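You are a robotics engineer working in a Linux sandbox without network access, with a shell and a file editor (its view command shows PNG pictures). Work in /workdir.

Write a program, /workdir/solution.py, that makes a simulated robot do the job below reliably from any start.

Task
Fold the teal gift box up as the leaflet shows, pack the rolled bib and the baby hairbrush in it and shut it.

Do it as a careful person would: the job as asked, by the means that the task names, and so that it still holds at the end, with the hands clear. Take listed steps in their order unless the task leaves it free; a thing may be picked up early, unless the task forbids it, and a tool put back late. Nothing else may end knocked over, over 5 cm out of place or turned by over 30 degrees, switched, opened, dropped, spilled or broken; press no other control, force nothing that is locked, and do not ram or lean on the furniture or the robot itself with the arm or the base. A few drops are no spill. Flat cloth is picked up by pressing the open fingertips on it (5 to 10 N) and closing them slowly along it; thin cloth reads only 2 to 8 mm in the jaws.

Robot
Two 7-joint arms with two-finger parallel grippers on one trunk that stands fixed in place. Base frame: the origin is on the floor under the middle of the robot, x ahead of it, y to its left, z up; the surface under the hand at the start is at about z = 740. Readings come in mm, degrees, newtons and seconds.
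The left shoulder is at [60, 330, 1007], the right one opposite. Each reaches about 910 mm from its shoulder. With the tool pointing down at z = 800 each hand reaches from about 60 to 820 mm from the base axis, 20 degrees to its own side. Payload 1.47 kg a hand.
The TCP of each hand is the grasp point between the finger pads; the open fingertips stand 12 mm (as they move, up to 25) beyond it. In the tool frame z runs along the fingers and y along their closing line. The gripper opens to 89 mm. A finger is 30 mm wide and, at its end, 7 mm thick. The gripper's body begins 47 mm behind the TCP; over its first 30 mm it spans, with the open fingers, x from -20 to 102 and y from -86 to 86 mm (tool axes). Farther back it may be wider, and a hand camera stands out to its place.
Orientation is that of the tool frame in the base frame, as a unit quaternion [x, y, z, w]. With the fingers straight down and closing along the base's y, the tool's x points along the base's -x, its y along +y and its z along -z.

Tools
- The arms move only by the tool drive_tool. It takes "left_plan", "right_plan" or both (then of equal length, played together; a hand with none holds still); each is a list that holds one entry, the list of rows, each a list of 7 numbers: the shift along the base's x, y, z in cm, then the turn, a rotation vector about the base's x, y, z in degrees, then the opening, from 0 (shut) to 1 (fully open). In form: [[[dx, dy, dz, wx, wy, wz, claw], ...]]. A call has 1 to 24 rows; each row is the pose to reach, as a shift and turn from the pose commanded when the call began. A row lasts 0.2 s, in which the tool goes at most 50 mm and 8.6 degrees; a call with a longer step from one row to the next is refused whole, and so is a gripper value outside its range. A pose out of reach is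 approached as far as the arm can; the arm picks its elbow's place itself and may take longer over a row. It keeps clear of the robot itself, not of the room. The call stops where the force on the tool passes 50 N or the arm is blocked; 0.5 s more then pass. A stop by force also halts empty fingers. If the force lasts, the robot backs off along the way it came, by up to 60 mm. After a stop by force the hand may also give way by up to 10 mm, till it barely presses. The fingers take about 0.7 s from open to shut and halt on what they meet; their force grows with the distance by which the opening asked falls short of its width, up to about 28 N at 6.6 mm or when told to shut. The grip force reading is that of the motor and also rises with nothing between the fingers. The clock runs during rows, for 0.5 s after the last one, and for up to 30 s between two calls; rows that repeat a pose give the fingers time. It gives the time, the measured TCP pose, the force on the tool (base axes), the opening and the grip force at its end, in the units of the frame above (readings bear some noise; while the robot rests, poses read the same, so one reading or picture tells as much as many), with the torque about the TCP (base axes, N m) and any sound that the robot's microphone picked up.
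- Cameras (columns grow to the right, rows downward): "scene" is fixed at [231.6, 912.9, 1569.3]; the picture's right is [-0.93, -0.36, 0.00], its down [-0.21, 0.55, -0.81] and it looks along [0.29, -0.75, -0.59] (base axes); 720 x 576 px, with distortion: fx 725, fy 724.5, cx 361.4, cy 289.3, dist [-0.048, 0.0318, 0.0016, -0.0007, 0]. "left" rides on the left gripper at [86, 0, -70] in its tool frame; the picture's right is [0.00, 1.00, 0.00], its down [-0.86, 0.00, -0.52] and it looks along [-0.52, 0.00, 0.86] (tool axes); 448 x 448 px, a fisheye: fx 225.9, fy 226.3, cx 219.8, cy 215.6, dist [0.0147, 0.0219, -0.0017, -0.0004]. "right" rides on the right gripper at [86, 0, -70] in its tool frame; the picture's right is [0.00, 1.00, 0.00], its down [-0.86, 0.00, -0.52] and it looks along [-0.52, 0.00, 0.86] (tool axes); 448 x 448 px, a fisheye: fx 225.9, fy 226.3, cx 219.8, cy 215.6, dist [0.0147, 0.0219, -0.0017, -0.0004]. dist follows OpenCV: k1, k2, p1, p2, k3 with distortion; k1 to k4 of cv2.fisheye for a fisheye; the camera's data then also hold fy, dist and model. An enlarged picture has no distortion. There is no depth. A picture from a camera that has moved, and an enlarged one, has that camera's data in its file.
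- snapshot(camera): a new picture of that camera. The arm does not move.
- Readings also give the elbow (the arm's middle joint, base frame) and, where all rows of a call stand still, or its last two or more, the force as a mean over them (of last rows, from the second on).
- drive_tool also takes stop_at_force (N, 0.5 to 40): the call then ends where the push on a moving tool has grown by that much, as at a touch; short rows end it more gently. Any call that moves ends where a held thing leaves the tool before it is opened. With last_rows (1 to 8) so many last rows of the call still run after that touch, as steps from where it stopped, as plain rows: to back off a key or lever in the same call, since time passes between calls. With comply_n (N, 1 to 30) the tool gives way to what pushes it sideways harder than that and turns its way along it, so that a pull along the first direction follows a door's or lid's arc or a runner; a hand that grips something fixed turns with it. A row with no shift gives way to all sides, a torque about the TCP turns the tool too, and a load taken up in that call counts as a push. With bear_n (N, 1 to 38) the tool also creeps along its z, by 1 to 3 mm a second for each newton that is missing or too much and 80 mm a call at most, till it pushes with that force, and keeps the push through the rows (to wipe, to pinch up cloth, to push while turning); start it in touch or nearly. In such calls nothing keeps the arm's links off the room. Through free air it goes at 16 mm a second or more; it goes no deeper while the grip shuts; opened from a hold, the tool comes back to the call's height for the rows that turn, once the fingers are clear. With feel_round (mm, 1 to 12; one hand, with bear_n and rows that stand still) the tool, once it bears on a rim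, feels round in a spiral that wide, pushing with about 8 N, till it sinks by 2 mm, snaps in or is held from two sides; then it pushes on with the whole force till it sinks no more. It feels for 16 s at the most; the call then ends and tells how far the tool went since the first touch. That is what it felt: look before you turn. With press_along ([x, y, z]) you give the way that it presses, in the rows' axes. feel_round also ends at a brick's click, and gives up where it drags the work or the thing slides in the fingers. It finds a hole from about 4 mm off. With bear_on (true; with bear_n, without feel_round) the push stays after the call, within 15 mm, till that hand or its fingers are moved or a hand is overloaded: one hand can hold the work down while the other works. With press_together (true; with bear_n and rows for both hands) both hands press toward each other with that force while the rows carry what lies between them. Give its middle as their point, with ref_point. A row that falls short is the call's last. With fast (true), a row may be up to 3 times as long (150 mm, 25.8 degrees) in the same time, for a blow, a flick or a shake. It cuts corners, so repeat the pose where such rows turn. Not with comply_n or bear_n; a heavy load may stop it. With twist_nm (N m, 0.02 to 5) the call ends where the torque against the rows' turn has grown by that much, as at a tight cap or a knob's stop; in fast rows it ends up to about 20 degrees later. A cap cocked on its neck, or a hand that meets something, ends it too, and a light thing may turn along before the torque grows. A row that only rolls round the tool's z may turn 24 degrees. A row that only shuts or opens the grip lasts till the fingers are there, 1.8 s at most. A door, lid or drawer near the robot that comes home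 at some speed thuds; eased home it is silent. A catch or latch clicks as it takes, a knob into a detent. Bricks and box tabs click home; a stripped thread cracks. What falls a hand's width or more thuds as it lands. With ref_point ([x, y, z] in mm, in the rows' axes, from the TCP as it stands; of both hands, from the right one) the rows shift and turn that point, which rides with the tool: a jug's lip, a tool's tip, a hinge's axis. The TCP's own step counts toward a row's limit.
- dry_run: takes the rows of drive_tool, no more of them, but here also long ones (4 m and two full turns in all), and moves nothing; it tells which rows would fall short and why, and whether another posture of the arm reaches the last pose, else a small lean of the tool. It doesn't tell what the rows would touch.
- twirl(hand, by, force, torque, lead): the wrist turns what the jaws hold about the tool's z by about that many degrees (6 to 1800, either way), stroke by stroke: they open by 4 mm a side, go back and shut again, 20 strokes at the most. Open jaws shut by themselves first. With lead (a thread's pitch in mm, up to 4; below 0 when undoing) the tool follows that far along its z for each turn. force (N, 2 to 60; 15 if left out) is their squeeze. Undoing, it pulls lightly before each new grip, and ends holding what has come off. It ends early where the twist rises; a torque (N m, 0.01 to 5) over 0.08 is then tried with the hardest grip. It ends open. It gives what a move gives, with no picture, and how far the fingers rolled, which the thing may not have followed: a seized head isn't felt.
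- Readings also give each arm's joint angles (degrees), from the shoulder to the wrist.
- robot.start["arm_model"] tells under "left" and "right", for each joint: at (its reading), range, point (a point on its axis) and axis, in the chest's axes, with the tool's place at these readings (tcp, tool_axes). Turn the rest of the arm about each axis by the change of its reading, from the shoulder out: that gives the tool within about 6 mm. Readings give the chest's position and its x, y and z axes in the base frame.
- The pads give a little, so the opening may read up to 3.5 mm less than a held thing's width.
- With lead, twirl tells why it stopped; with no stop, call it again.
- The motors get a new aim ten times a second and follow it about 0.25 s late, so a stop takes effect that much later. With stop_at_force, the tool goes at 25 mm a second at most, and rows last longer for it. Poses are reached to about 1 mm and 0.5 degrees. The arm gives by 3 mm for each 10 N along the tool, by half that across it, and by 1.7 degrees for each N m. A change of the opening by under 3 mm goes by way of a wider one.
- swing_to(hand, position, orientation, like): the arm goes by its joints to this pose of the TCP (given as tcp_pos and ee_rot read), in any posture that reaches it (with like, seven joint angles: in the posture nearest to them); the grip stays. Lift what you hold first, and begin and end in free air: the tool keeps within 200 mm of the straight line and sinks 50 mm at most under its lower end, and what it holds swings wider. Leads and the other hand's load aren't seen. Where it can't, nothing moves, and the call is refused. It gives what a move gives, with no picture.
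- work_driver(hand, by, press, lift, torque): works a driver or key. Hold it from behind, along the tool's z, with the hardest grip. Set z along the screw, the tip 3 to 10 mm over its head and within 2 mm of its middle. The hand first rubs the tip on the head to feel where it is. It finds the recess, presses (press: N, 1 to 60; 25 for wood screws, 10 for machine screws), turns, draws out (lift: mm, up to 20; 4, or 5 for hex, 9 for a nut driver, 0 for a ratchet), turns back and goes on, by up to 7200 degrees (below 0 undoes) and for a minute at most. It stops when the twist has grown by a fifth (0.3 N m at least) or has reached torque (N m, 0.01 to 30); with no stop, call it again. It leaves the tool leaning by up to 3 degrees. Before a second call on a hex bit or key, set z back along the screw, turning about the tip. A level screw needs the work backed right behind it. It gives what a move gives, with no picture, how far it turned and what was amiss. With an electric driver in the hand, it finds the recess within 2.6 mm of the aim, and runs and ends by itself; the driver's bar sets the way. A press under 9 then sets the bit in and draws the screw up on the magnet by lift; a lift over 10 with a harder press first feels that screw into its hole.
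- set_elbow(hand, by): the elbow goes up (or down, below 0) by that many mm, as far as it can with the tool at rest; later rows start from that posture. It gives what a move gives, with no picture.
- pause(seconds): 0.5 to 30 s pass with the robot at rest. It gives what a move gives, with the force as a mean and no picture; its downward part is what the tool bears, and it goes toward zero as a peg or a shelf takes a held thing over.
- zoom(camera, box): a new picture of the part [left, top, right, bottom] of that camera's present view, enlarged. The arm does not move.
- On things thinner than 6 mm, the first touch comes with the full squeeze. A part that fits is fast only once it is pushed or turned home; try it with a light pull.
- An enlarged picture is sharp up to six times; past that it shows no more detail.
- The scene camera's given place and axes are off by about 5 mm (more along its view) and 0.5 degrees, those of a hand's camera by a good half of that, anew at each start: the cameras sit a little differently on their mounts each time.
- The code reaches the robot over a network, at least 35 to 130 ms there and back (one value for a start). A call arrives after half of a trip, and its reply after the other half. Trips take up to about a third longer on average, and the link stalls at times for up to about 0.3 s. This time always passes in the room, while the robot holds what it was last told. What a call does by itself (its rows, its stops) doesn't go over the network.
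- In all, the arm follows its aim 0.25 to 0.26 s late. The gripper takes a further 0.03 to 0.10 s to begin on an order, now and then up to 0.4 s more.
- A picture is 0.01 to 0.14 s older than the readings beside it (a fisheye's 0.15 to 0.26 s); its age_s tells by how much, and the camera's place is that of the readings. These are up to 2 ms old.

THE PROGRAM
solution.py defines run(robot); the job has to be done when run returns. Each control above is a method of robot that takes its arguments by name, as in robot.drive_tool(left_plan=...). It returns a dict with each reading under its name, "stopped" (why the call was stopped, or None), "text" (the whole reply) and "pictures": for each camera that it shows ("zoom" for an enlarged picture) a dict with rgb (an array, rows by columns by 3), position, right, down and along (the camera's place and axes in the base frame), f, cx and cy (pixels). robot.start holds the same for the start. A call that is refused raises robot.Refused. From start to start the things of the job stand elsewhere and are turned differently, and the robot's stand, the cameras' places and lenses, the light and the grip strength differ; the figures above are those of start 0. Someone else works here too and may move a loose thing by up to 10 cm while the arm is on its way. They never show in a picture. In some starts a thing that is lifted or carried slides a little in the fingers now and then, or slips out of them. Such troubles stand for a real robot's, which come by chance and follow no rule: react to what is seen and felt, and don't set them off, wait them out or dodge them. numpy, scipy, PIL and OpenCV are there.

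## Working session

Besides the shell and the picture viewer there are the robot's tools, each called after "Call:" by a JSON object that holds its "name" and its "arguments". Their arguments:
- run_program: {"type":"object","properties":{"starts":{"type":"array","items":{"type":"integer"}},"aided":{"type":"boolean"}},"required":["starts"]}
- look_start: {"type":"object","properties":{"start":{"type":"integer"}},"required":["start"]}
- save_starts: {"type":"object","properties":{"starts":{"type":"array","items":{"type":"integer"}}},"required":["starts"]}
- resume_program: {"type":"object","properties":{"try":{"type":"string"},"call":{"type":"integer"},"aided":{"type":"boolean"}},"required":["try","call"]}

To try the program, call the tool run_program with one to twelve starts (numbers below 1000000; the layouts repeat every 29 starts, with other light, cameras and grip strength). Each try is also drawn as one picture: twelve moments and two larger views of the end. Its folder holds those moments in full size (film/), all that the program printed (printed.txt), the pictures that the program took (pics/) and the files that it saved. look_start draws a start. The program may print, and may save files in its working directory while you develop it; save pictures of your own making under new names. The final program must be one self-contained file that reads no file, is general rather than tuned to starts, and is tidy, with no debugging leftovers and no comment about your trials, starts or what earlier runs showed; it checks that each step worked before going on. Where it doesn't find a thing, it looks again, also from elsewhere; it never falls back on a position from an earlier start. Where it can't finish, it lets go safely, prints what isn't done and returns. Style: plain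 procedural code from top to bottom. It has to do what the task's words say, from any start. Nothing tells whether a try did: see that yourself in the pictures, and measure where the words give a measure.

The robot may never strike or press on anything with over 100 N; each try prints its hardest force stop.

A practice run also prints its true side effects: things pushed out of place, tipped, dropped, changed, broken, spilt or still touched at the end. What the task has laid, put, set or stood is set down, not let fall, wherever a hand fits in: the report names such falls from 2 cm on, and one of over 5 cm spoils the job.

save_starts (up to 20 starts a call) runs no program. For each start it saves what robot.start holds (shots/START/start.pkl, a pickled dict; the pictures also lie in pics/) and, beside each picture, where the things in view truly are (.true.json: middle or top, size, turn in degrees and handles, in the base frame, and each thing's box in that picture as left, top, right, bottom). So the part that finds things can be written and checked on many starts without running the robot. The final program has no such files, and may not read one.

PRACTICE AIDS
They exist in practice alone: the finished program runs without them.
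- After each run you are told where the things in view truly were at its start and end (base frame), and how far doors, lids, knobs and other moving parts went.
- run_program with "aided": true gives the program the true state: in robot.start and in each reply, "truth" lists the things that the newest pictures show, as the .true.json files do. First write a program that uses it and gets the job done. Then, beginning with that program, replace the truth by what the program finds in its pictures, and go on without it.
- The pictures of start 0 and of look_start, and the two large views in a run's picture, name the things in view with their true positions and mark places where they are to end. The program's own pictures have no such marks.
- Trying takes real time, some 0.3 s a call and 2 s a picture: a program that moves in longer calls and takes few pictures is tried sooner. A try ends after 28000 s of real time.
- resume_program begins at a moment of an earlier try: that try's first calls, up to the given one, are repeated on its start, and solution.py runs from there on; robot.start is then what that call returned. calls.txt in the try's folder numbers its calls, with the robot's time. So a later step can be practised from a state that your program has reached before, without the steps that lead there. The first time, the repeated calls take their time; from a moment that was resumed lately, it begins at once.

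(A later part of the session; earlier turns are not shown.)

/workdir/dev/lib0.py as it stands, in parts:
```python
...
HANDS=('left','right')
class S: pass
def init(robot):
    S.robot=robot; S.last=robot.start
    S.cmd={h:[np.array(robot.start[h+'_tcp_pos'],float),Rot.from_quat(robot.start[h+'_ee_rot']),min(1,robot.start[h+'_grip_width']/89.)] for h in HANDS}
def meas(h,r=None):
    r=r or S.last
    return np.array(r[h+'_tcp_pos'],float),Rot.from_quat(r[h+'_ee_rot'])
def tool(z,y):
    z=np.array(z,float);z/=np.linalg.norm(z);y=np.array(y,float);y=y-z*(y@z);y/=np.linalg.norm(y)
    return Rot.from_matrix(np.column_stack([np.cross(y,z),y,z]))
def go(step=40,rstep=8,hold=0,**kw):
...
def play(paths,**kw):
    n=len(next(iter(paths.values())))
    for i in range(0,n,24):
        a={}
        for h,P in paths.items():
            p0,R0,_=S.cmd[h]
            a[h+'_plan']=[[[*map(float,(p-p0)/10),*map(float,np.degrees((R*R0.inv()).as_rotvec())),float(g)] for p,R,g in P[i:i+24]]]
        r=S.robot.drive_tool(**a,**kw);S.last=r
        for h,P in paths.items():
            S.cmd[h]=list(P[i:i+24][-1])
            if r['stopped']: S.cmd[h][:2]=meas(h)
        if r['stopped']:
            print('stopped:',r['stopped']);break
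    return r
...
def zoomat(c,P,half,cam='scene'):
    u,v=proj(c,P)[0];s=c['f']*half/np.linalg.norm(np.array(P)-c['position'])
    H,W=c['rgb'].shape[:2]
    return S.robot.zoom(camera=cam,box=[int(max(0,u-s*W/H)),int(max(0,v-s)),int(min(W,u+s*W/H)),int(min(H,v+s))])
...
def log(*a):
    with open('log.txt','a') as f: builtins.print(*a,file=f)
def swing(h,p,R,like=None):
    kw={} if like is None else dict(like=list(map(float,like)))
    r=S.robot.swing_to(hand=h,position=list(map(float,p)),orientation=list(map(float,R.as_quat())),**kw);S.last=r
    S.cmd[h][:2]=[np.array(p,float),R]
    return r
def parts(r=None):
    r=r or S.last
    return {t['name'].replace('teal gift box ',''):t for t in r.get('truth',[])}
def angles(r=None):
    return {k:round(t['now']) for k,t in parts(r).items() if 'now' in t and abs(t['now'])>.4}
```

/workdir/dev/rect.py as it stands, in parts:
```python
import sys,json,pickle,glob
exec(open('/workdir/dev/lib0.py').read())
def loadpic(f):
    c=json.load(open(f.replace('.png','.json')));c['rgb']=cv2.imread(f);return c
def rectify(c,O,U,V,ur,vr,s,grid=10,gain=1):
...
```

View /workdir/tmp/a.png

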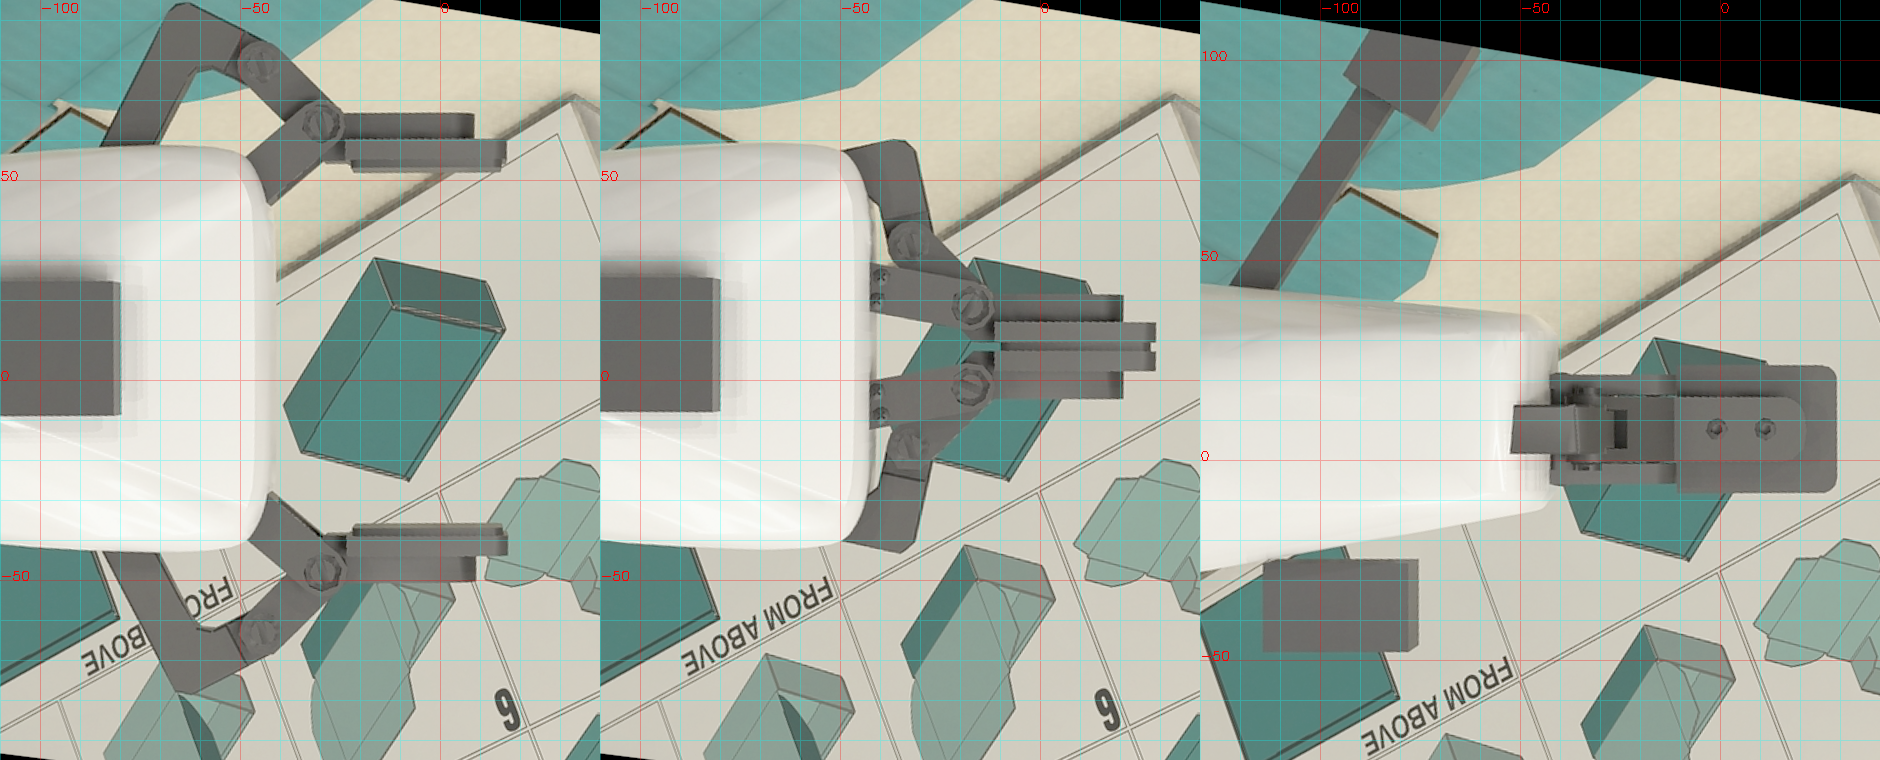

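```bash
cd /workdir
cat >> dev/lib0.py <<'E'
def boxframe(r=None):
    t=parts(r)['teal gift box'];S.O=np.array([*t['centre'][:2],740.]);S.B=Rot.from_euler('z',t['yaw'],degrees=True)
def W(p): return S.O+S.B.apply(p)
def tipz(g):
    return np.sqrt(55**2-(g*44.3-8.6)**2)-30.0
def pose(tip,z,y,g,side=0,off=0):
    R=S.B*tool(z,y)
    return (W(tip)-R.apply([0,side*(g*44.3+off),tipz(g)]),R,g)
def st(tag=''):
    r=S.last;s=tag+' t=%.1f'%r['time_s']
    for h in HANDS:
        p,R=meas(h);g=r[h+'_grip_width']/88.6
        s+=' | %s %s F%s w%.1f'%(h[0],S.B.inv().apply(p+R.apply([0,0,tipz(g)])-S.O),S.B.inv().apply(r[h+'_force']),r[h+'_grip_width'])
    b=parts().get('teal gift box')
    if b: s+=' box %s %s %s'%(S.B.inv().apply(b['centre']-S.O),b['yaw'],b['tilt'])
    log(s,angles(),*[l for l in r['text'].split('\n') if 'reach' in l or 'sound' in l or 'hear' in l or 'stop' in l])
def snap(half=220,P=(0,0,30)):
    return zoomat(S.robot.start['pictures']['scene'] if 'scene' in S.robot.start['pictures'] else S.robot.snapshot(camera='scene')['pictures']['scene'],W(P),half)
DN=(0,0,-1)
E
cat > dev/e.py <<'E'
def run(robot):
    init(robot);boxframe()
    # left: camera toward +by ; right: camera toward -by
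    yl=(1,0,0);yr=(-1,0,0)
    for h,tip,y in (('left',(-160,150,200),yl),('right',(0,-150,200),yr)):
        p,R,g=pose(tip,DN,y,0);log(S.B.inv().apply(R.apply([1,0,0])))
        swing(h,p,R);log(S.last[h+'_joint angles'])
    go(left=pose((-165,0,20),DN,yl,0),right=pose((0,-20,20),DN,yr,0),hold=3);st('above')
    go(right=pose((0,-20,-5),DN,yr,0),stop_at_force=10);st('press')
    go(left=pose((-165,0,-5),DN,yl,0),stop_at_force=3);st('table')
    p,R=meas('left');z=(p[2]-tipz(0))-740
    go(left=pose((-165,0,z+1),DN,yl,0));st('up')
    go(left=pose((-150,0,z+1),DN,yl,0),stop_at_force=3,step=1);st('edge')
    p,R=meas('left');x=S.B.inv().apply(p-S.O)[0]
    H=53
    for a in (3,6,10,15,20,30,40,50,60):
        go(left=pose((x+H*(1-np.cos(np.radians(a))),0,z+1+H*np.sin(np.radians(a))),DN,yl,0),step=3,hold=2);st('a%d'%a)
    snap()
E
cat dev/lib0.py dev/e.py > solution.py
```

```text
(no output)
```

Call:
{"name": "run_program", "arguments": {"starts": [0], "aided": true}}

```text
start 0: the program ran to its end; ended at 33 s after 17 calls; force stops 0; side effects: gift box is still touched; picture: runs/006_start0/film.png
truly, at the start (base frame, mm): teal gift box middle [609.0, -131.0, 741.0], turned -7.0 degrees; rolled bib middle [717.0, 280.0, 753.0], turned 29.0 degrees; teal gift box inside top [609.0, -130.0, 743.0], turned -7.0 degrees; baby hairbrush middle [629.0, -412.0, 752.0], turned 24.0 degrees; teal gift box left front ear middle [475.0, -218.0, 741.0], turned to -0.0 degrees (shut 90.0, open 0.0); teal gift box inner wall middle [590.0, -293.0, 741.0], turned to -0.0 degrees (shut 90.0, open 0.0); teal gift box wall top middle [593.0, -264.0, 741.0], turned to -0.0 degrees (shut 90.0, open 0.0); teal gift box front wall middle [597.0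, -234.0, 741.0], turned to -0.0 degrees (shut 90.0, open 0.0); teal gift box left lid wing middle [522.0, 85.0, 741.0], turned to 0.0 degrees (shut 90.0, open 0.0); teal gift box left back ear middle [499.0, -15.0, 741.0], turned to 0.0 degrees (shut 90.0, open 0.0); teal gift box left side middle [487.0, -117.0, 741.0], turned to 0.0 degrees (shut 90.0, open 0.0); teal gift box lid middle [633.0, 68.0, 741.0], turned to 0.0 degrees (shut 90.0, open 0.0); thumb nut middle [525.0, -560.0, 748.0], turned 90.0 degrees; teal gift box back wall middle [622.0, -29.0, 741.0], turned to -0.0 degrees (shut 90.0, open 0.0); teal gift box right front ear middle [719.0, -248.0, 741.0], turned to -0.0 degrees (shut 90.0, open 0.0); teal gift box lid flap middle [644.0, 161.0, 741.0], turned to 0.0 degrees (shut 90.0, open 0.0)
truly, at the end (base frame, mm): teal gift box middle [610.0, -131.0, 741.0], turned -7.0 degrees; rolled bib middle [717.0, 280.0, 753.0], turned 29.0 degrees; teal gift box inside top [610.0, -130.0, 743.0], turned -7.0 degrees; baby hairbrush middle [629.0, -412.0, 752.0], turned 24.0 degrees; teal gift box left side middle [487.0, -117.0, 742.0], turned to 0.0 degrees (shut 90.0, open 0.0); teal gift box front wall middle [597.0, -234.0, 741.0], turned to -0.0 degrees (shut 90.0, open 0.0); teal gift box wall top middle [594.0, -264.0, 741.0], turned to -0.0 degrees (shut 90.0, open 0.0); teal gift box left back ear middle [500.0, -15.0, 742.0], turned to 0.0 degrees (shut 90.0, open 0.0); teal gift box left front ear middle [475.0, -218.0, 742.0], turned to -0.0 degrees (shut 90.0, open 0.0); teal gift box back wall middle [622.0, -29.0, 741.0], turned to 0.0 degrees (shut 90.0, open 0.0); teal gift box right side middle [732.0, -146.0, 742.0], turned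 to 0.0 degrees (shut 90.0, open 0.0); teal gift box inner wall middle [590.0, -293.0, 741.0], turned to 0.0 degrees (shut 90.0, open 0.0); teal gift box right front ear middle [719.0, -248.0, 742.0], turned to -0.0 degrees (shut 90.0, open 0.0); teal gift box right back ear middle [744.0, -44.0, 742.0], turned to 0.0 degrees (shut 90.0, open 0.0); teal gift box left lid wing middle [523.0, 85.0, 741.0], turned to 0.0 degrees (shut 90.0, open 0.0); teal gift box lid middle [634.0, 69.0, 741.0], turned to -0.0 degrees (shut 90.0, open 0.0)
truly, parts that move: teal gift box left front ear turns from 90 (shut) to 0 (open) degrees: -0 at the start, -0 to -0 on the way, -0 at the end; teal gift box inner wall turns from 90 (shut) to 0 (open) degrees: -0 at the start, -0 to -0 on the way, 0 at the end; teal gift box wall top turns from 90 (shut) to 0 (open) degrees: -0 at the start, -0 to -0 on the way, -0 at the end; teal gift box front wall turns from 90 (shut) to 0 (open) degrees: -0 at the start, -0 to -0 on the way, -0 at the end; teal gift box left lid wing turns from 90 (shut) to 0 (open) degrees: 0 at the start, 0 to 0 on the way, 0 at the end; teal gift box left back ear turns from 90 (shut) to 0 (open) degrees: 0 at the start, 0 to 0 on the way, 0 at the end; teal gift box left side turns from 90 (shut) to 0 (open) degrees: 0 at the start, 0 to 0 on the way, 0 at the end; teal gift box lid turns from 90 (shut) to 0 (open) degrees: 0 at the start, 0 to 0 on the way, -0 at the end
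stopped: stopped in row 1 (right hand): the force on the tool changed by as much as was asked; the commanded pose now lies on the row's line, as far along as the tool got
stopped: stopped in row 1 (left hand): the force on the tool changed by as much as was asked; the commanded pose now lies on the row's line, as far along as the tool got
```

```bash
cd /workdir; cat $(ls -d runs/*|tail -1)/log.txt
```

```text
[0. 1. 0.]
[47.0, 6.4, -11.9, 109.9, 1.6, 63.8, 117.4]
[-0. -1.  0.]
[31.6, 13.7, -28.9, 102.2, 6.9, 65.9, 97.8]
above t=13.9 | l [-166.     0.1   20.3] F[-0.5 -0.5 -0.1] w0.1 | r [ -1.1 -19.4  19.9] F[-0.8 -0.7 -0.1] w0.2 box [0. 0. 1.] -7.0 0 {}
press t=15.6 | l [-165.9    0.2   20.3] F[-0.3  0.1  0.4] w0.1 | r [ -0.5 -19.7   3.2] F[-0.1 -0.3  1.5] w0.2 box [0. 0. 1.] -7.0 0 {} stopped in row 1 (right hand): the force on the tool changed by as much as was asked; the commanded pose now lies on the row's line, as far along as the tool got
table t=17.4 | l [-166.3    0.1    0.1] F[-0.8  1.7  0.1] w0.1 | r [ -0.3 -19.6   3.3] F[ 0.2 -0.4  0.5] w0.2 box [1.  0.1 1. ] -7.0 0 {} stopped in row 1 (left hand): the force on the tool changed by as much as was asked; the commanded pose now lies on the row's line, as far along as the tool got
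up t=18.1 | l [-164.7   -0.1    1. ] F[ 0.8 -0.5  0.1] w0.1 | r [ -0.4 -19.6   3.3] F[-0.1  0.3  0.8] w0.2 box [1.  0.1 1. ] -7.0 0 {}
edge t=22.2 | l [-156.     0.1    0.9] F[ 0.2 -0.5 -0.3] w0.1 | r [ -0.4 -19.6   3.3] F[-0.  -0.5  0.9] w0.2 box [1.  0.1 1. ] -7.0 0 {} left hand out of reach, approached as far as the arm can: row 13 (row 13: the arm would meet the other arm; short by 4.0 mm and 0.0 degrees)
a3 t=23.7 | l [-162.3    1.1    4.3] F[ 0.6 -0.1  0. ] w0.1 | r [ -0.4 -19.6   3.3] F[-0.7  0.2  0.4] w0.2 box [1.  0.1 1. ] -7.0 0 {}
a6 t=24.9 | l [-162.2    0.6    6.8] F[-0.1  0.6  0.2] w0.1 | r [ -0.4 -19.6   3.3] F[-0.5 -0.4 -0.1] w0.2 box [1.  0.1 1. ] -7.0 0 {}
a10 t=26.2 | l [-161.4   -0.3   10.4] F[-0.1 -0.1  0.3] w0.1 | r [ -0.4 -19.6   3.3] F[-0.3  0.3  0.3] w0.2 box [1.  0.1 1. ] -7.0 0 {}
a15 t=27.6 | l [-160.6    0.6   15.4] F[ 0.1 -1.2 -0.1] w0.1 | r [ -0.4 -19.6   3.3] F[ 0.3  0.  -0.1] w0.2 box [1.  0.1 1. ] -7.0 0 {}
a20 t=28.9 | l [-159.1    0.2   19.8] F[-0.3  0.1 -0.6] w0.1 | r [ -0.4 -19.6   3.3] F[-0.8  0.7 -0.1] w0.2 box [1.  0.1 1. ] -7.0 0 {}
a30 t=30.3 | l [-157.2    0.    24. ] F[-0.6 -0.1 -0.3] w0.1 | r [ -0.4 -19.6   3.3] F[-1.   0.4  0. ] w0.2 box [1.  0.1 1. ] -7.0 0 {} left hand out of reach, approached as far as the arm can: row 4 (row 4: the arm would meet the other arm; short by 5.0 mm and 0.0 degrees)
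a40 t=31.2 | l [-157.2    0.1   23.8] F[-0.8  0.1  0.4] w0.1 | r [ -0.4 -19.6   3.3] F[ 0.2 -1.   0. ] w0.2 box [1.  0.1 1. ] -7.0 0 {} left hand out of reach, approached as far as the arm can: row 2 (row 2: the arm would meet the other arm; short by 5.0 mm and 0.0 degrees)
a50 t=32.2 | l [-157.2    0.1   23.8] F[-0.4  0.5  0.5] w0.1 | r [ -0.4 -19.6   3.3] F[0.4 0.  0.2] w0.2 box [1.  0.1 1. ] -7.0 0 {} left hand out of reach, approached as far as the arm can: row 2 (row 2: the arm would meet the other arm; short by 5.0 mm and 0.0 degrees)
a60 t=33.1 | l [-157.2    0.1   23.8] F[-0.4  0.3  0.5] w0.1 | r [ -0.4 -19.6   3.3] F[0.5 0.4 0.4] w0.2 box [1.  0.1 1. ] -7.0 0 {} left hand out of reach, approached as far as the arm can: row 2 (row 2: the arm would meet the other arm; short by 5.0 mm and 0.0 degrees)
```

```bash
cd /workdir; sed -i "s/print('stopped:',r\['stopped'\]);break/break/" dev/lib0.py
python3 - <<'E'
s=open('/workdir/dev/lib0.py').read()
s=s.replace("""*[l for l in r['text'].split('\\n') if 'reach' in l or 'sound' in l or 'hear' in l or 'stop' in l])""","""*[l[-90:] if 'reach' in l else l[:60] for l in r['text'].split('\\n') if 'reach' in l or 'sound' in l or 'hear' in l or 'stop' in l])""")
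open('/workdir/dev/lib0.py','w').write(s)
E
cat > dev/e.py <<'E'
def run(robot):
    init(robot);boxframe()
    yl=(1,0,0);yr=(-1,0,0);zr=(0,.5,-1)
    for h,tip,z,y in (('left',(-160,100,150),DN,yl),('right',(20,-130,150),zr,yr)):
        p,R,g=pose(tip,z,y,0)
        swing(h,p,R);log(S.last[h+'_joint angles'])
    go(left=pose((-160,40,10),DN,yl,0),right=pose((20,-105,20),zr,yr,0),hold=3);st('above')
    go(right=pose((20,-105,-5),zr,yr,0),stop_at_force=5);st('press')
    go(right=(S.cmd['right'][0]-[0,0,5],None,0),hold=3);st('press')
    go(left=pose((-160,40,1),DN,yl,0),hold=2);st('up')
    for x in (-157,-156,-155,-154,-153):
        go(left=pose((x,40,1),DN,yl,0),hold=3);st('edge')
    H=53
    for a in (3,6,10,15,20,30,40,50,60):
        go(left=pose((x+H*(1-np.cos(np.radians(a))),40,1+H*np.sin(np.radians(a))),DN,yl,0),step=3,hold=2);st('a%d'%a)
    snap()
E
cat dev/lib0.py dev/e.py > solution.py
```

```text
(no output)
```

Call:
{"name": "run_program", "arguments": {"starts": [0], "aided": true}}

```text
start 0: the program ran to its end; ended at 37 s after 21 calls; force stops 0; side effects: gift box front is still touched; picture: runs/007_start0/film.png
truly, at the start (base frame, mm): teal gift box middle [609.0, -131.0, 741.0], turned -7.0 degrees; rolled bib middle [717.0, 280.0, 753.0], turned 29.0 degrees; teal gift box inside top [609.0, -130.0, 743.0], turned -7.0 degrees; baby hairbrush middle [629.0, -412.0, 752.0], turned 24.0 degrees; teal gift box left front ear middle [475.0, -218.0, 741.0], turned to -0.0 degrees (shut 90.0, open 0.0); teal gift box inner wall middle [590.0, -293.0, 741.0], turned to -0.0 degrees (shut 90.0, open 0.0); teal gift box wall top middle [593.0, -264.0, 741.0], turned to -0.0 degrees (shut 90.0, open 0.0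); teal gift box front wall middle [597.0, -234.0, 741.0], turned to -0.0 degrees (shut 90.0, open 0.0); teal gift box left lid wing middle [522.0, 85.0, 741.0], turned to 0.0 degrees (shut 90.0, open 0.0); teal gift box left back ear middle [499.0, -15.0, 741.0], turned to 0.0 degrees (shut 90.0, open 0.0); teal gift box left side middle [487.0, -117.0, 741.0], turned to 0.0 degrees (shut 90.0, open 0.0); teal gift box lid middle [633.0, 68.0, 741.0], turned to 0.0 degrees (shut 90.0, open 0.0); thumb nut middle [525.0, -560.0, 748.0], turned 90.0 degrees; teal gift box back wall middle [622.0, -29.0, 741.0], turned to -0.0 degrees (shut 90.0, open 0.0); teal gift box right front ear middle [719.0, -248.0, 741.0], turned to -0.0 degrees (shut 90.0, open 0.0); teal gift box lid flap middle [644.0, 161.0, 741.0], turned to 0.0 degrees (shut 90.0, open 0.0)
truly, at the end (base frame, mm): teal gift box middle [611.0, -131.0, 741.0], turned -7.0 degrees; rolled bib middle [717.0, 280.0, 753.0], turned 29.0 degrees; teal gift box inside top [611.0, -130.0, 743.0], turned -7.0 degrees; baby hairbrush middle [629.0, -412.0, 752.0], turned 24.0 degrees; teal gift box front wall middle [599.0, -234.0, 741.0], turned to -0.0 degrees (shut 90.0, open 0.0); teal gift box wall top middle [596.0, -264.0, 741.0], turned to 0.2 degrees (shut 90.0, open 0.0); teal gift box inner wall middle [592.0, -293.0, 742.0], turned to -0.0 degrees (shut 90.0, open 0.0); teal gift box left side middle [489.0, -117.0, 742.0], turned to -0.0 degrees (shut 90.0, open 0.0); teal gift box left back ear middle [501.0, -15.0, 742.0], turned to -0.0 degrees (shut 90.0, open 0.0); teal gift box right front ear middle [721.0, -248.0, 742.0], turned to 0.0 degrees (shut 90.0, open 0.0); teal gift box left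 front ear middle [477.0, -219.0, 742.0], turned to 0.0 degrees (shut 90.0, open 0.0); teal gift box right side middle [733.0, -146.0, 741.0], turned to 0.0 degrees (shut 90.0, open 0.0); teal gift box back wall middle [623.0, -29.0, 742.0], turned to -0.0 degrees (shut 90.0, open 0.0); teal gift box left lid wing middle [524.0, 85.0, 742.0], turned to -0.0 degrees (shut 90.0, open 0.0); teal gift box lid middle [635.0, 68.0, 741.0], turned to 0.0 degrees (shut 90.0, open 0.0); teal gift box right back ear middle [745.0, -44.0, 742.0], turned to -0.0 degrees (shut 90.0, open 0.0)
truly, parts that move: teal gift box left front ear turns from 90 (shut) to 0 (open) degrees: -0 at the start, -0 to -0 on the way, 0 at the end; teal gift box inner wall turns from 90 (shut) to 0 (open) degrees: -0 at the start, -0 to -0 on the way, -0 at the end; teal gift box wall top turns from 90 (shut) to 0 (open) degrees: -0 at the start, -0 to 0.2 on the way, 0.2 at the end; teal gift box front wall turns from 90 (shut) to 0 (open) degrees: -0 at the start, -0 to -0 on the way, -0 at the end; teal gift box left lid wing turns from 90 (shut) to 0 (open) degrees: 0 at the start, 0 to 0 on the way, -0 at the end; teal gift box left back ear turns from 90 (shut) to 0 (open) degrees: 0 at the start, 0 to 0 on the way, -0 at the end; teal gift box left side turns from 90 (shut) to 0 (open) degrees: 0 at the start, 0 to 0 on the way, -0 at the end; teal gift box lid turns from 90 (shut) to 0 (open) degrees: 0 at the start, 0 to 0 on the way, 0 at the end
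```

```bash
cd /workdir; cat $(ls -d runs/*|tail -1)/log.txt
```

```text
[89.0, 22.4, -54.7, 107.8, 20.8, 60.4, 108.7]
[9.0, 18.7, -14.0, 105.8, 36.6, 60.3, 72.8]
above t=12.9 | l [-160.6   39.9    9.1] F[-0.6  0.4 -0.1] w0.0 | r [  19.6 -105.4   19.8] F[0.  0.  1.2] w0.2 box [0. 0. 1.] -7.0 0 {}
press t=14.3 | l [-160.5   40.     9.3] F[-0.8 -0.2  0. ] w0.0 | r [  20.3 -105.6   10. ] F[-0.   0.2 -0.6] w0.2 box [ 2.1 -0.7  2. ] -7.0 0 {} stopped in row 1 (right hand): the force on the tool changed
press t=15.7 | l [-160.7   40.     9.3] F[-0.5  1.5 -0.7] w0.0 | r [  20.7 -105.     9.5] F[-2.2  0.1  8. ] w0.2 box [2.  0.2 2. ] -7.0 0 {}
up t=16.8 | l [-160.6   39.7    0.8] F[ 0.5 -0.1 -0.8] w0.0 | r [  20.7 -105.     9.5] F[-3.  -0.8  9.3] w0.2 box [2.  0.2 2. ] -7.0 0 {}
edge t=18.2 | l [-157.9   39.4    0.1] F[0.9 0.  0.8] w0.0 | r [  20.7 -105.     9.5] F[-2.  -0.3  7.8] w0.2 box [2.  0.2 2. ] -7.0 0 {}
edge t=19.6 | l [-156.9   39.3   -0. ] F[0.1 0.3 0. ] w0.0 | r [  20.7 -105.     9.5] F[-1.9 -0.1  8. ] w0.2 box [2.  0.2 2. ] -7.0 0 {}
edge t=20.9 | l [-156.    39.5    0.4] F[-0.2  0.1 -0.1] w0.0 | r [  20.8 -105.     9.5] F[-2.7 -0.4  8.1] w0.2 box [2.  0.2 2. ] -7.0 0 {}
edge t=22.3 | l [-154.5   39.4    0.4] F[-0.5  0.6  0. ] w0.0 | r [  20.8 -105.     9.5] F[-2.2  0.2  8.8] w0.2 box [2.  0.2 2. ] -7.0 0 {}
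edge t=23.6 | l [-153.9   40.1    0.5] F[ 0.7  0.6 -0.3] w0.0 | r [  20.8 -105.     9.5] F[-1.8 -0.5  7.8] w0.2 box [2.  0.2 2. ] -7.0 0 {}
a3 t=24.8 | l [-153.3   40.5    3.3] F[ 0.  -0.1 -0.6] w0.0 | r [  20.8 -105.     9.5] F[-2.  -0.3  7.8] w0.2 box [2.  0.2 2. ] -7.0 0 {}
a6 t=25.9 | l [-153.6   40.3    6.2] F[ 0.3 -0.9 -0.2] w0.0 | r [  20.8 -105.     9.5] F[-2.6  0.3  8.5] w0.2 box [2.  0.2 2. ] -7.0 0 {}
a10 t=27.3 | l [-152.5   40.3    9.6] F[-0.4 -0.1  0.6] w0.0 | r [  20.8 -105.     9.5] F[-3.2 -1.3  8.3] w0.2 box [2.  0.2 1. ] -7.0 0 {}
a15 t=28.6 | l [-151.2   40.1   14.3] F[-0.7  0.6  0.5] w0.0 | r [  20.8 -105.     9.5] F[-2.1 -0.3  7.8] w0.2 box [2.  0.2 1. ] -7.0 0 {}
a20 t=30.0 | l [-150.4   40.2   18.3] F[ 0.4 -0.3 -0.6] w0.0 | r [  20.8 -105.     9.5] F[-2.2 -0.6  9. ] w0.2 box [2.  0.2 1. ] -7.0 0 {}
a30 t=31.7 | l [-146.2   39.8   26.9] F[-0.6  0.2 -0.3] w0.0 | r [  20.8 -105.     9.5] F[-3.6 -0.2  8.5] w0.2 box [2.  0.2 1. ] -7.0 0 {}
a40 t=33.5 | l [-141.5   40.3   34.4] F[0.4 0.9 0.2] w0.0 | r [  20.8 -105.     9.5] F[-2.5  0.8  8.2] w0.2 box [2.  0.2 1. ] -7.0 0 {}
a50 t=35.2 | l [-134.5   40.1   41. ] F[ 1.2 -0.4 -0.3] w0.0 | r [  20.9 -105.     9.5] F[-2.  -0.4  8.6] w0.2 box [2.  0.2 1. ] -7.0 0 {}
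a60 t=37.0 | l [-126.9   39.8   46.3] F[-0.2  0.6  0.4] w0.0 | r [  20.9 -105.     9.5] F[-2.4 -0.1  8.1] w0.2 box [2.  0.2 1. ] -7.0 0 {}
```

```bash
cd /workdir; cat > tmp/a.py <<'E'
exec(open('/workdir/dev/rect.py').read())
c=loadpic('runs/003_start5/pics/006_zoom.png')
B=Rot.from_euler('z',22,degrees=True).as_matrix()
a=rectify(c,[625,-52,743],B[:,1],-B[:,0],(-210,340),(-170,170),3.4,gain=.6)
cv2.imwrite('tmp/a.png',a)
import json
for s in (0,8,4,13):
    T={}
    for f in glob.glob(f'shots/{s}/pics/*.true.json'):
        for t in json.load(open(f))['things']: T[t['name']]=t
acc={}
for s in range(29):
    T={}
    for f in glob.glob(f'shots/{s}/pics/*.true.json'):
        for t in json.load(open(f))['things']: T[t['name']]=t
    b=T['teal gift box'];Bi=Rot.from_euler('z',-b['yaw'],degrees=True)
    for n,t in T.items():
        if 'pivot' in t: acc.setdefault(n,[]).append(np.r_[Bi.apply(np.array(t['pivot'])-b['centre']),Bi.apply(np.array(t['centre'])-b['centre'])])
for n in sorted(acc): print(n,len(acc[n]),np.mean(acc[n],0))
E
python3 tmp/a.py
```

```text
teal gift box back wall 24 [ -0.2  76.7   0.   -0.2 103.3   0. ]
teal gift box front wall 22 [  -0.   -76.6    0.    -0.1 -103.4    0. ]
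teal gift box inner wall 21 [  -0.2 -136.5    0.    -0.1 -162.6    0. ]
teal gift box left back ear 22 [-123.7   73.3    0.  -122.9  102.5    0. ]
teal gift box left front ear 21 [-123.9  -73.2    0.  -122.9 -102.6    0. ]
teal gift box left lid wing 23 [ -92.1  201.3    0.  -112.3  204.6    0. ]
teal gift box left side 22 [ -96.6   -0.1    0.  -123.3    0.     0. ]
teal gift box lid 23 [ -0.  129.5   0.   -0.  201.3   0. ]
teal gift box lid flap 20 [ -0.3 272.5   0.   -0.3 294.7   0. ]
teal gift box right back ear 11 [123.5  73.2   0.  122.6 102.6   0. ]
teal gift box right front ear 16 [ 123.6  -73.3    0.   122.9 -102.7    0. ]
teal gift box right lid wing 13 [ 91.8 201.4   0.  112.  204.6   0. ]
teal gift box right side 11 [ 96.2   0.    0.  122.9   0.1   0. ]
teal gift box wall top 22 [  -0.  -129.6    0.    -0.1 -133.1    0. ]
```

View /workdir/tmp/a.png

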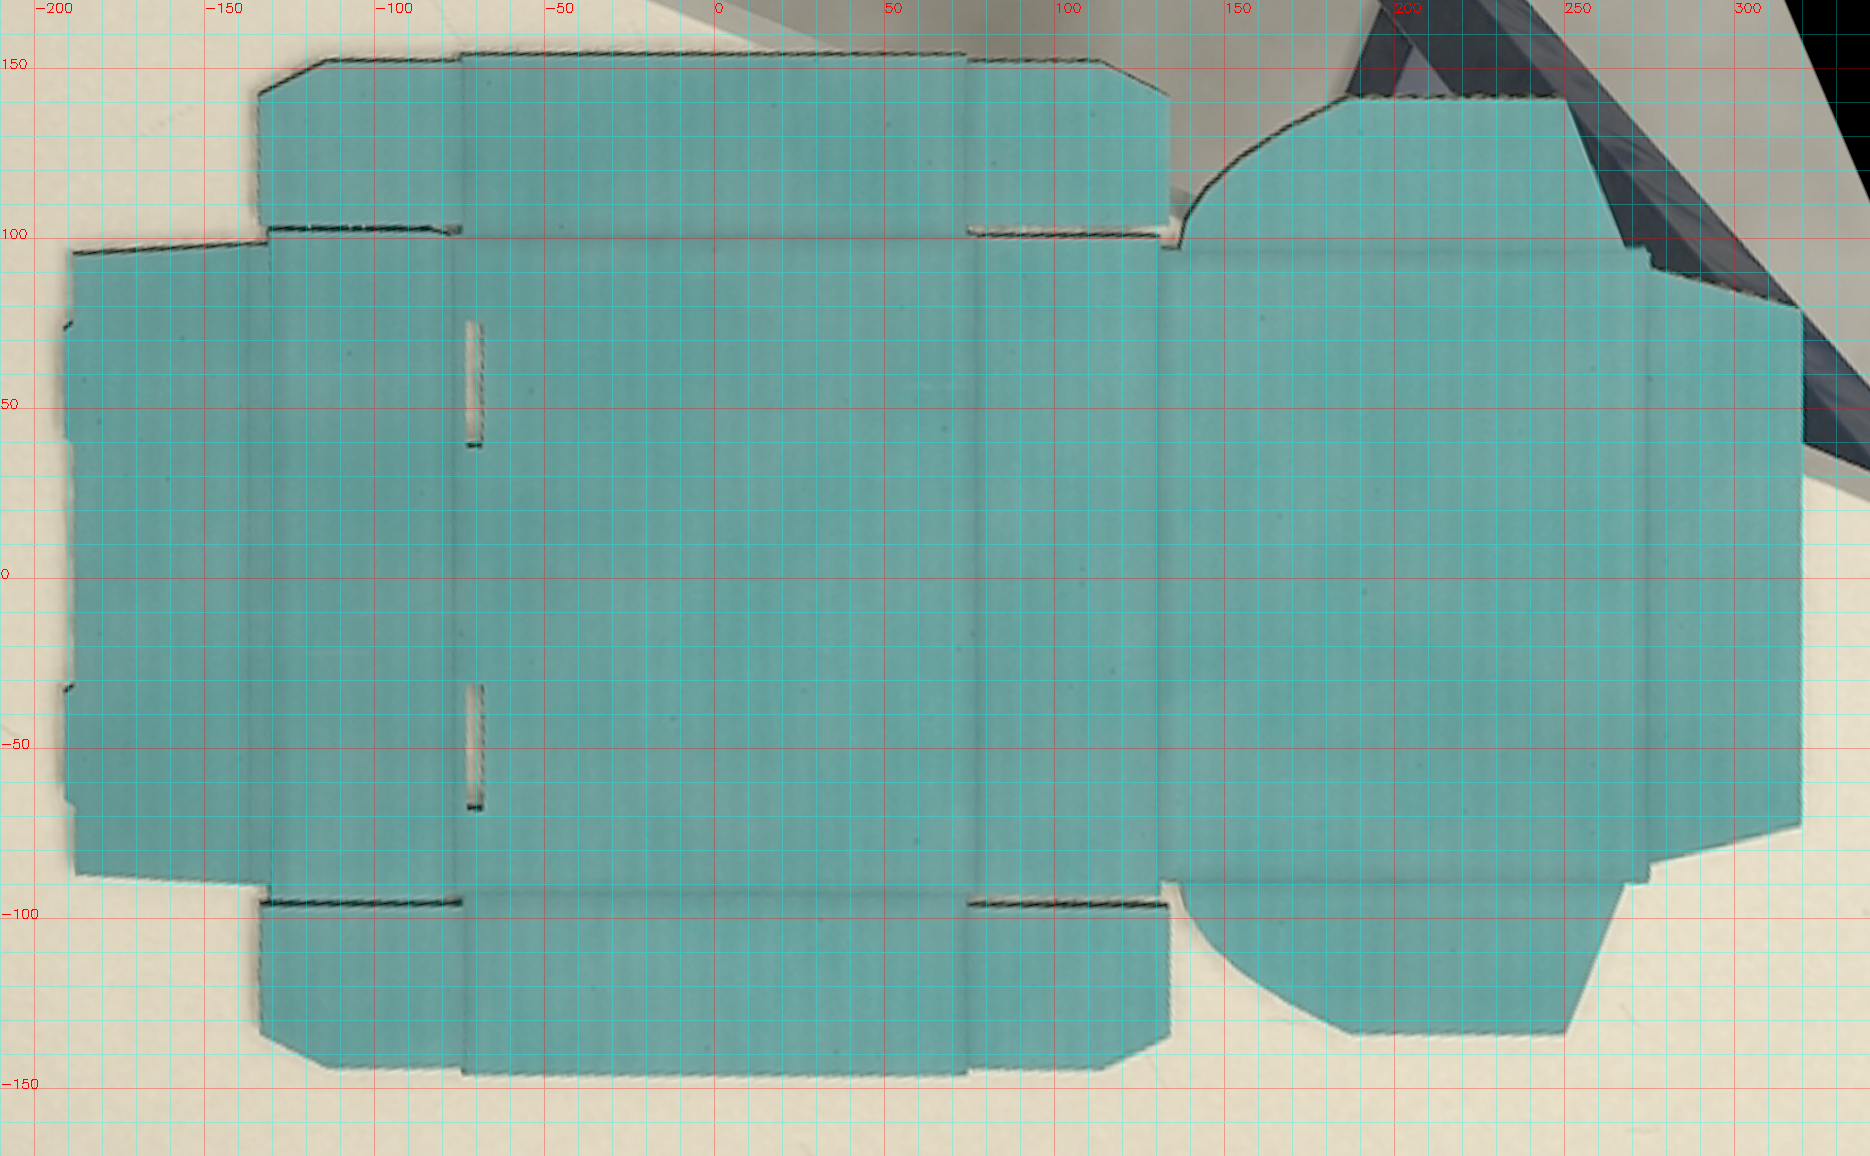

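```bash
cd /workdir
cat > dev/e.py <<'E'
def run(robot):
    init(robot);boxframe()
    yl=(1,0,0);yr=(-1,0,0);zr=(0,.5,-1)
    S.cmd['left']=list(pose((-157,40,1),DN,yl,0))
    S.cmd['right']=[*meas('right'),0];S.cmd['right'][0][2]-=2.5
    log(robot.start['text'])
    S.cmd['left']=[*meas('left'),0]
    for x in (-154,-153,-152,-151):
        go(left=pose((x,40,.7),DN,yl,0),hold=3);st('edge')
    H=53
    for a in (3,6,10,15,20,30,40,50,60):
        go(left=pose((x+H*(1-np.cos(np.radians(a))),40,1+H*np.sin(np.radians(a))),DN,yl,0),step=3,hold=2);st('a%d'%a)
    snap()
E
cat dev/lib0.py dev/e.py > solution.py; cat runs/007_start0/calls.txt | head -12
```

```text
1 5.7 s swing_to
2 10.9 s swing_to
3 12.9 s drive_tool
4 14.3 s drive_tool
5 15.7 s drive_tool
6 16.8 s drive_tool
7 18.2 s drive_tool
8 19.6 s drive_tool
9 20.9 s drive_tool
10 22.3 s drive_tool
11 23.6 s drive_tool
12 24.8 s drive_tool
```

Call:
{"name": "resume_program", "arguments": {"try": "007_start0", "call": 7, "aided": true}}

```text
start 0: the program ran to its end; ended at 37 s after 15 calls; force stops 0; side effects: gift box front is still touched; picture: runs/008_start0/film.png
truly, at the start (base frame, mm): teal gift box middle [609.0, -131.0, 741.0], turned -7.0 degrees; rolled bib middle [717.0, 280.0, 753.0], turned 29.0 degrees; teal gift box inside top [609.0, -130.0, 743.0], turned -7.0 degrees; baby hairbrush middle [629.0, -412.0, 752.0], turned 24.0 degrees; teal gift box left front ear middle [475.0, -218.0, 741.0], turned to -0.0 degrees (shut 90.0, open 0.0); teal gift box inner wall middle [590.0, -293.0, 741.0], turned to -0.0 degrees (shut 90.0, open 0.0); teal gift box wall top middle [593.0, -264.0, 741.0], turned to -0.0 degrees (shut 90.0, open 0.0); teal gift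 box front wall middle [597.0, -234.0, 741.0], turned to -0.0 degrees (shut 90.0, open 0.0); teal gift box left lid wing middle [522.0, 85.0, 741.0], turned to 0.0 degrees (shut 90.0, open 0.0); teal gift box left back ear middle [499.0, -15.0, 741.0], turned to 0.0 degrees (shut 90.0, open 0.0); teal gift box left side middle [487.0, -117.0, 741.0], turned to 0.0 degrees (shut 90.0, open 0.0); teal gift box lid middle [633.0, 68.0, 741.0], turned to 0.0 degrees (shut 90.0, open 0.0); thumb nut middle [525.0, -560.0, 748.0], turned 90.0 degrees; teal gift box back wall middle [622.0, -29.0, 741.0], turned to -0.0 degrees (shut 90.0, open 0.0); teal gift box right front ear middle [719.0, -248.0, 741.0], turned to -0.0 degrees (shut 90.0, open 0.0); teal gift box lid flap middle [644.0, 161.0, 741.0], turned to 0.0 degrees (shut 90.0, open 0.0)
truly, at the end (base frame, mm): teal gift box middle [611.0, -131.0, 741.0], turned -7.0 degrees; rolled bib middle [717.0, 280.0, 753.0], turned 29.0 degrees; teal gift box inside top [611.0, -130.0, 743.0], turned -7.0 degrees; baby hairbrush middle [629.0, -412.0, 752.0], turned 24.0 degrees; teal gift box front wall middle [599.0, -234.0, 741.0], turned to -0.0 degrees (shut 90.0, open 0.0); teal gift box wall top middle [596.0, -264.0, 741.0], turned to 0.2 degrees (shut 90.0, open 0.0); teal gift box inner wall middle [592.0, -293.0, 742.0], turned to -0.0 degrees (shut 90.0, open 0.0); teal gift box left side middle [489.0, -117.0, 742.0], turned to -0.0 degrees (shut 90.0, open 0.0); teal gift box left back ear middle [501.0, -15.0, 742.0], turned to 0.0 degrees (shut 90.0, open 0.0); teal gift box right front ear middle [721.0, -248.0, 742.0], turned to 0.0 degrees (shut 90.0, open 0.0); teal gift box left front ear middle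 [477.0, -219.0, 742.0], turned to 0.0 degrees (shut 90.0, open 0.0); teal gift box back wall middle [623.0, -29.0, 742.0], turned to -0.0 degrees (shut 90.0, open 0.0); teal gift box right side middle [734.0, -146.0, 741.0], turned to 0.0 degrees (shut 90.0, open 0.0); teal gift box left lid wing middle [524.0, 85.0, 742.0], turned to -0.0 degrees (shut 90.0, open 0.0); teal gift box lid middle [635.0, 68.0, 742.0], turned to -0.0 degrees (shut 90.0, open 0.0); teal gift box right back ear middle [745.0, -44.0, 742.0], turned to 0.0 degrees (shut 90.0, open 0.0)
truly, parts that move: teal gift box left front ear turns from 90 (shut) to 0 (open) degrees: -0 at the start, -0 to -0 on the way, 0 at the end; teal gift box inner wall turns from 90 (shut) to 0 (open) degrees: -0 at the start, -0 to -0 on the way, -0 at the end; teal gift box wall top turns from 90 (shut) to 0 (open) degrees: -0 at the start, -0 to 0.2 on the way, 0.2 at the end; teal gift box front wall turns from 90 (shut) to 0 (open) degrees: -0 at the start, -0 to -0 on the way, -0 at the end; teal gift box left lid wing turns from 90 (shut) to 0 (open) degrees: 0 at the start, 0 to 0 on the way, -0 at the end; teal gift box left back ear turns from 90 (shut) to 0 (open) degrees: 0 at the start, 0 to 0 on the way, 0 at the end; teal gift box left side turns from 90 (shut) to 0 (open) degrees: 0 at the start, 0 to 0 on the way, -0 at the end; teal gift box lid turns from 90 (shut) to 0 (open) degrees: 0 at the start, 0 to 0 on the way, -0 at the end
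```

```bash
cd /workdir; grep t= $(ls -d runs/*|tail -1)/log.txt
```

```text
edge t=19.5 | l [-154.1   40.1    2.6] F[-1.4  0.2  2.8] w0.0 | r [  18.8 -105.1    9.3] F[-1.8 -0.2  7.6] w0.1 box [0. 0. 1.] -7.0 0 {}
edge t=20.9 | l [-153.7   40.     2.6] F[-3.1  0.3  3.7] w0.0 | r [  18.8 -105.1    9.3] F[-2.2  1.   8.2] w0.1 box [0. 0. 1.] -7.0 0 {}
edge t=22.2 | l [-152.4   39.8    2.7] F[-3.2  0.2  4. ] w0.0 | r [  18.8 -105.1    9.3] F[-2.5  0.3  9.1] w0.1 box [0. 0. 1.] -7.0 0 {}
edge t=23.6 | l [-150.8   39.6    2.7] F[-1.5 -0.7  4.8] w0.0 | r [  18.8 -105.1    9.3] F[-2.9  0.5  7.6] w0.1 box [0. 0. 1.] -7.0 0 {}
a3 t=24.9 | l [-150.8   40.4    4.3] F[ 0.5 -0.1 -0.8] w0.0 | r [  18.8 -105.1    9.3] F[-2.7 -0.7  9.2] w0.1 box [0. 0. 1.] -7.0 0 {}
a6 t=26.1 | l [-150.5   40.9    7. ] F[0.8 0.1 0.6] w0.0 | r [  18.8 -105.1    9.3] F[-1.8 -0.3  7.7] w0.1 box [0. 0. 1.] -7.0 0 {}
a10 t=27.4 | l [-150.5   40.7   10.5] F[0.1 0.3 0. ] w0.0 | r [  18.9 -105.1    9.3] F[-1.6 -0.1  7.9] w0.1 box [0. 0. 1.] -7.0 0 {}
a15 t=28.8 | l [-148.2   40.8   14.9] F[-0.2  0.1 -0.1] w0.0 | r [  18.9 -105.1    9.3] F[-2.5 -0.4  8. ] w0.1 box [0. 0. 1.] -7.0 0 {}
a20 t=30.1 | l [-147.    40.6   19.6] F[-0.5  0.6  0. ] w0.0 | r [  19.  -105.2    9.3] F[-1.9  0.3  8.7] w0.1 box [0. 0. 1.] -7.0 0 {}
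a30 t=31.9 | l [-143.1   40.9   27.8] F[ 0.7  0.6 -0.3] w0.0 | r [  18.9 -105.1    9.3] F[-1.7 -0.4  7.7] w0.1 box [0. 0. 1.] -7.0 0 {}
a40 t=33.6 | l [-138.5   41.    35.5] F[ 0.  -0.1 -0.6] w0.0 | r [  19.  -105.2    9.3] F[-1.7 -0.3  7.7] w0.1 box [0. 0. 1.] -7.0 0 {}
a50 t=35.5 | l [-131.6   40.6   41.7] F[ 0.3 -0.9 -0.2] w0.0 | r [  19.  -105.2    9.3] F[-2.3  0.3  8.3] w0.1 box [0. 0. 1.] -7.0 0 {}
a60 t=37.2 | l [-124.1   40.9   46.8] F[-0.4 -0.1  0.6] w0.0 | r [  19.  -105.2    9.3] F[-2.9 -1.3  8.1] w0.1 box [0. 0. 1.] -7.0 0 {}
```

```bash
cd /workdir; cat >> dev/lib0.py <<'E'
def rel(h,d,**kw):
    return go(**{h:(S.cmd[h][0]+S.B.apply(d),None,None)},**kw)
def tip(h):
    p,R=meas(h);return S.B.inv().apply(p+R.apply([0,0,tipz(S.last[h+'_grip_width']/88.6)])-S.O)
def force(h): return S.B.inv().apply(S.last[h+'_force'])
E
cat > dev/e.py <<'E'
def trial(name,z,y,g,side,x0):
    log(name)
    go(left=pose((x0,40,25),z,y,g,side),hold=3)
    rel('left',(0,0,-35),stop_at_force=2);st('table')
    rel('left',(0,0,-.6),hold=2);st('press')
    for i in range(8):
        rel('left',(1.5,0,0),hold=2);st('in')
        if force('left')[0]<-5 : break
    H=53;pa=0
    for a in (4,8,14,22):
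        rel('left',(H*(np.cos(np.radians(pa))-np.cos(np.radians(a))),0,H*(np.sin(np.radians(a))-np.sin(np.radians(pa)))),hold=2,step=2);pa=a;st('a%d'%a)
    rel('left',(-20,0,10));st('off')
def run(robot):
    init(robot);boxframe()
    yl=(1,0,0)
    trial('outer',DN,yl,0,0,-161)
    trial('pad',(-.12,0,-1),yl,.5,-1,-155)
    snap()
E
cat dev/lib0.py dev/e.py > solution.py
```

```text
(no output)
```

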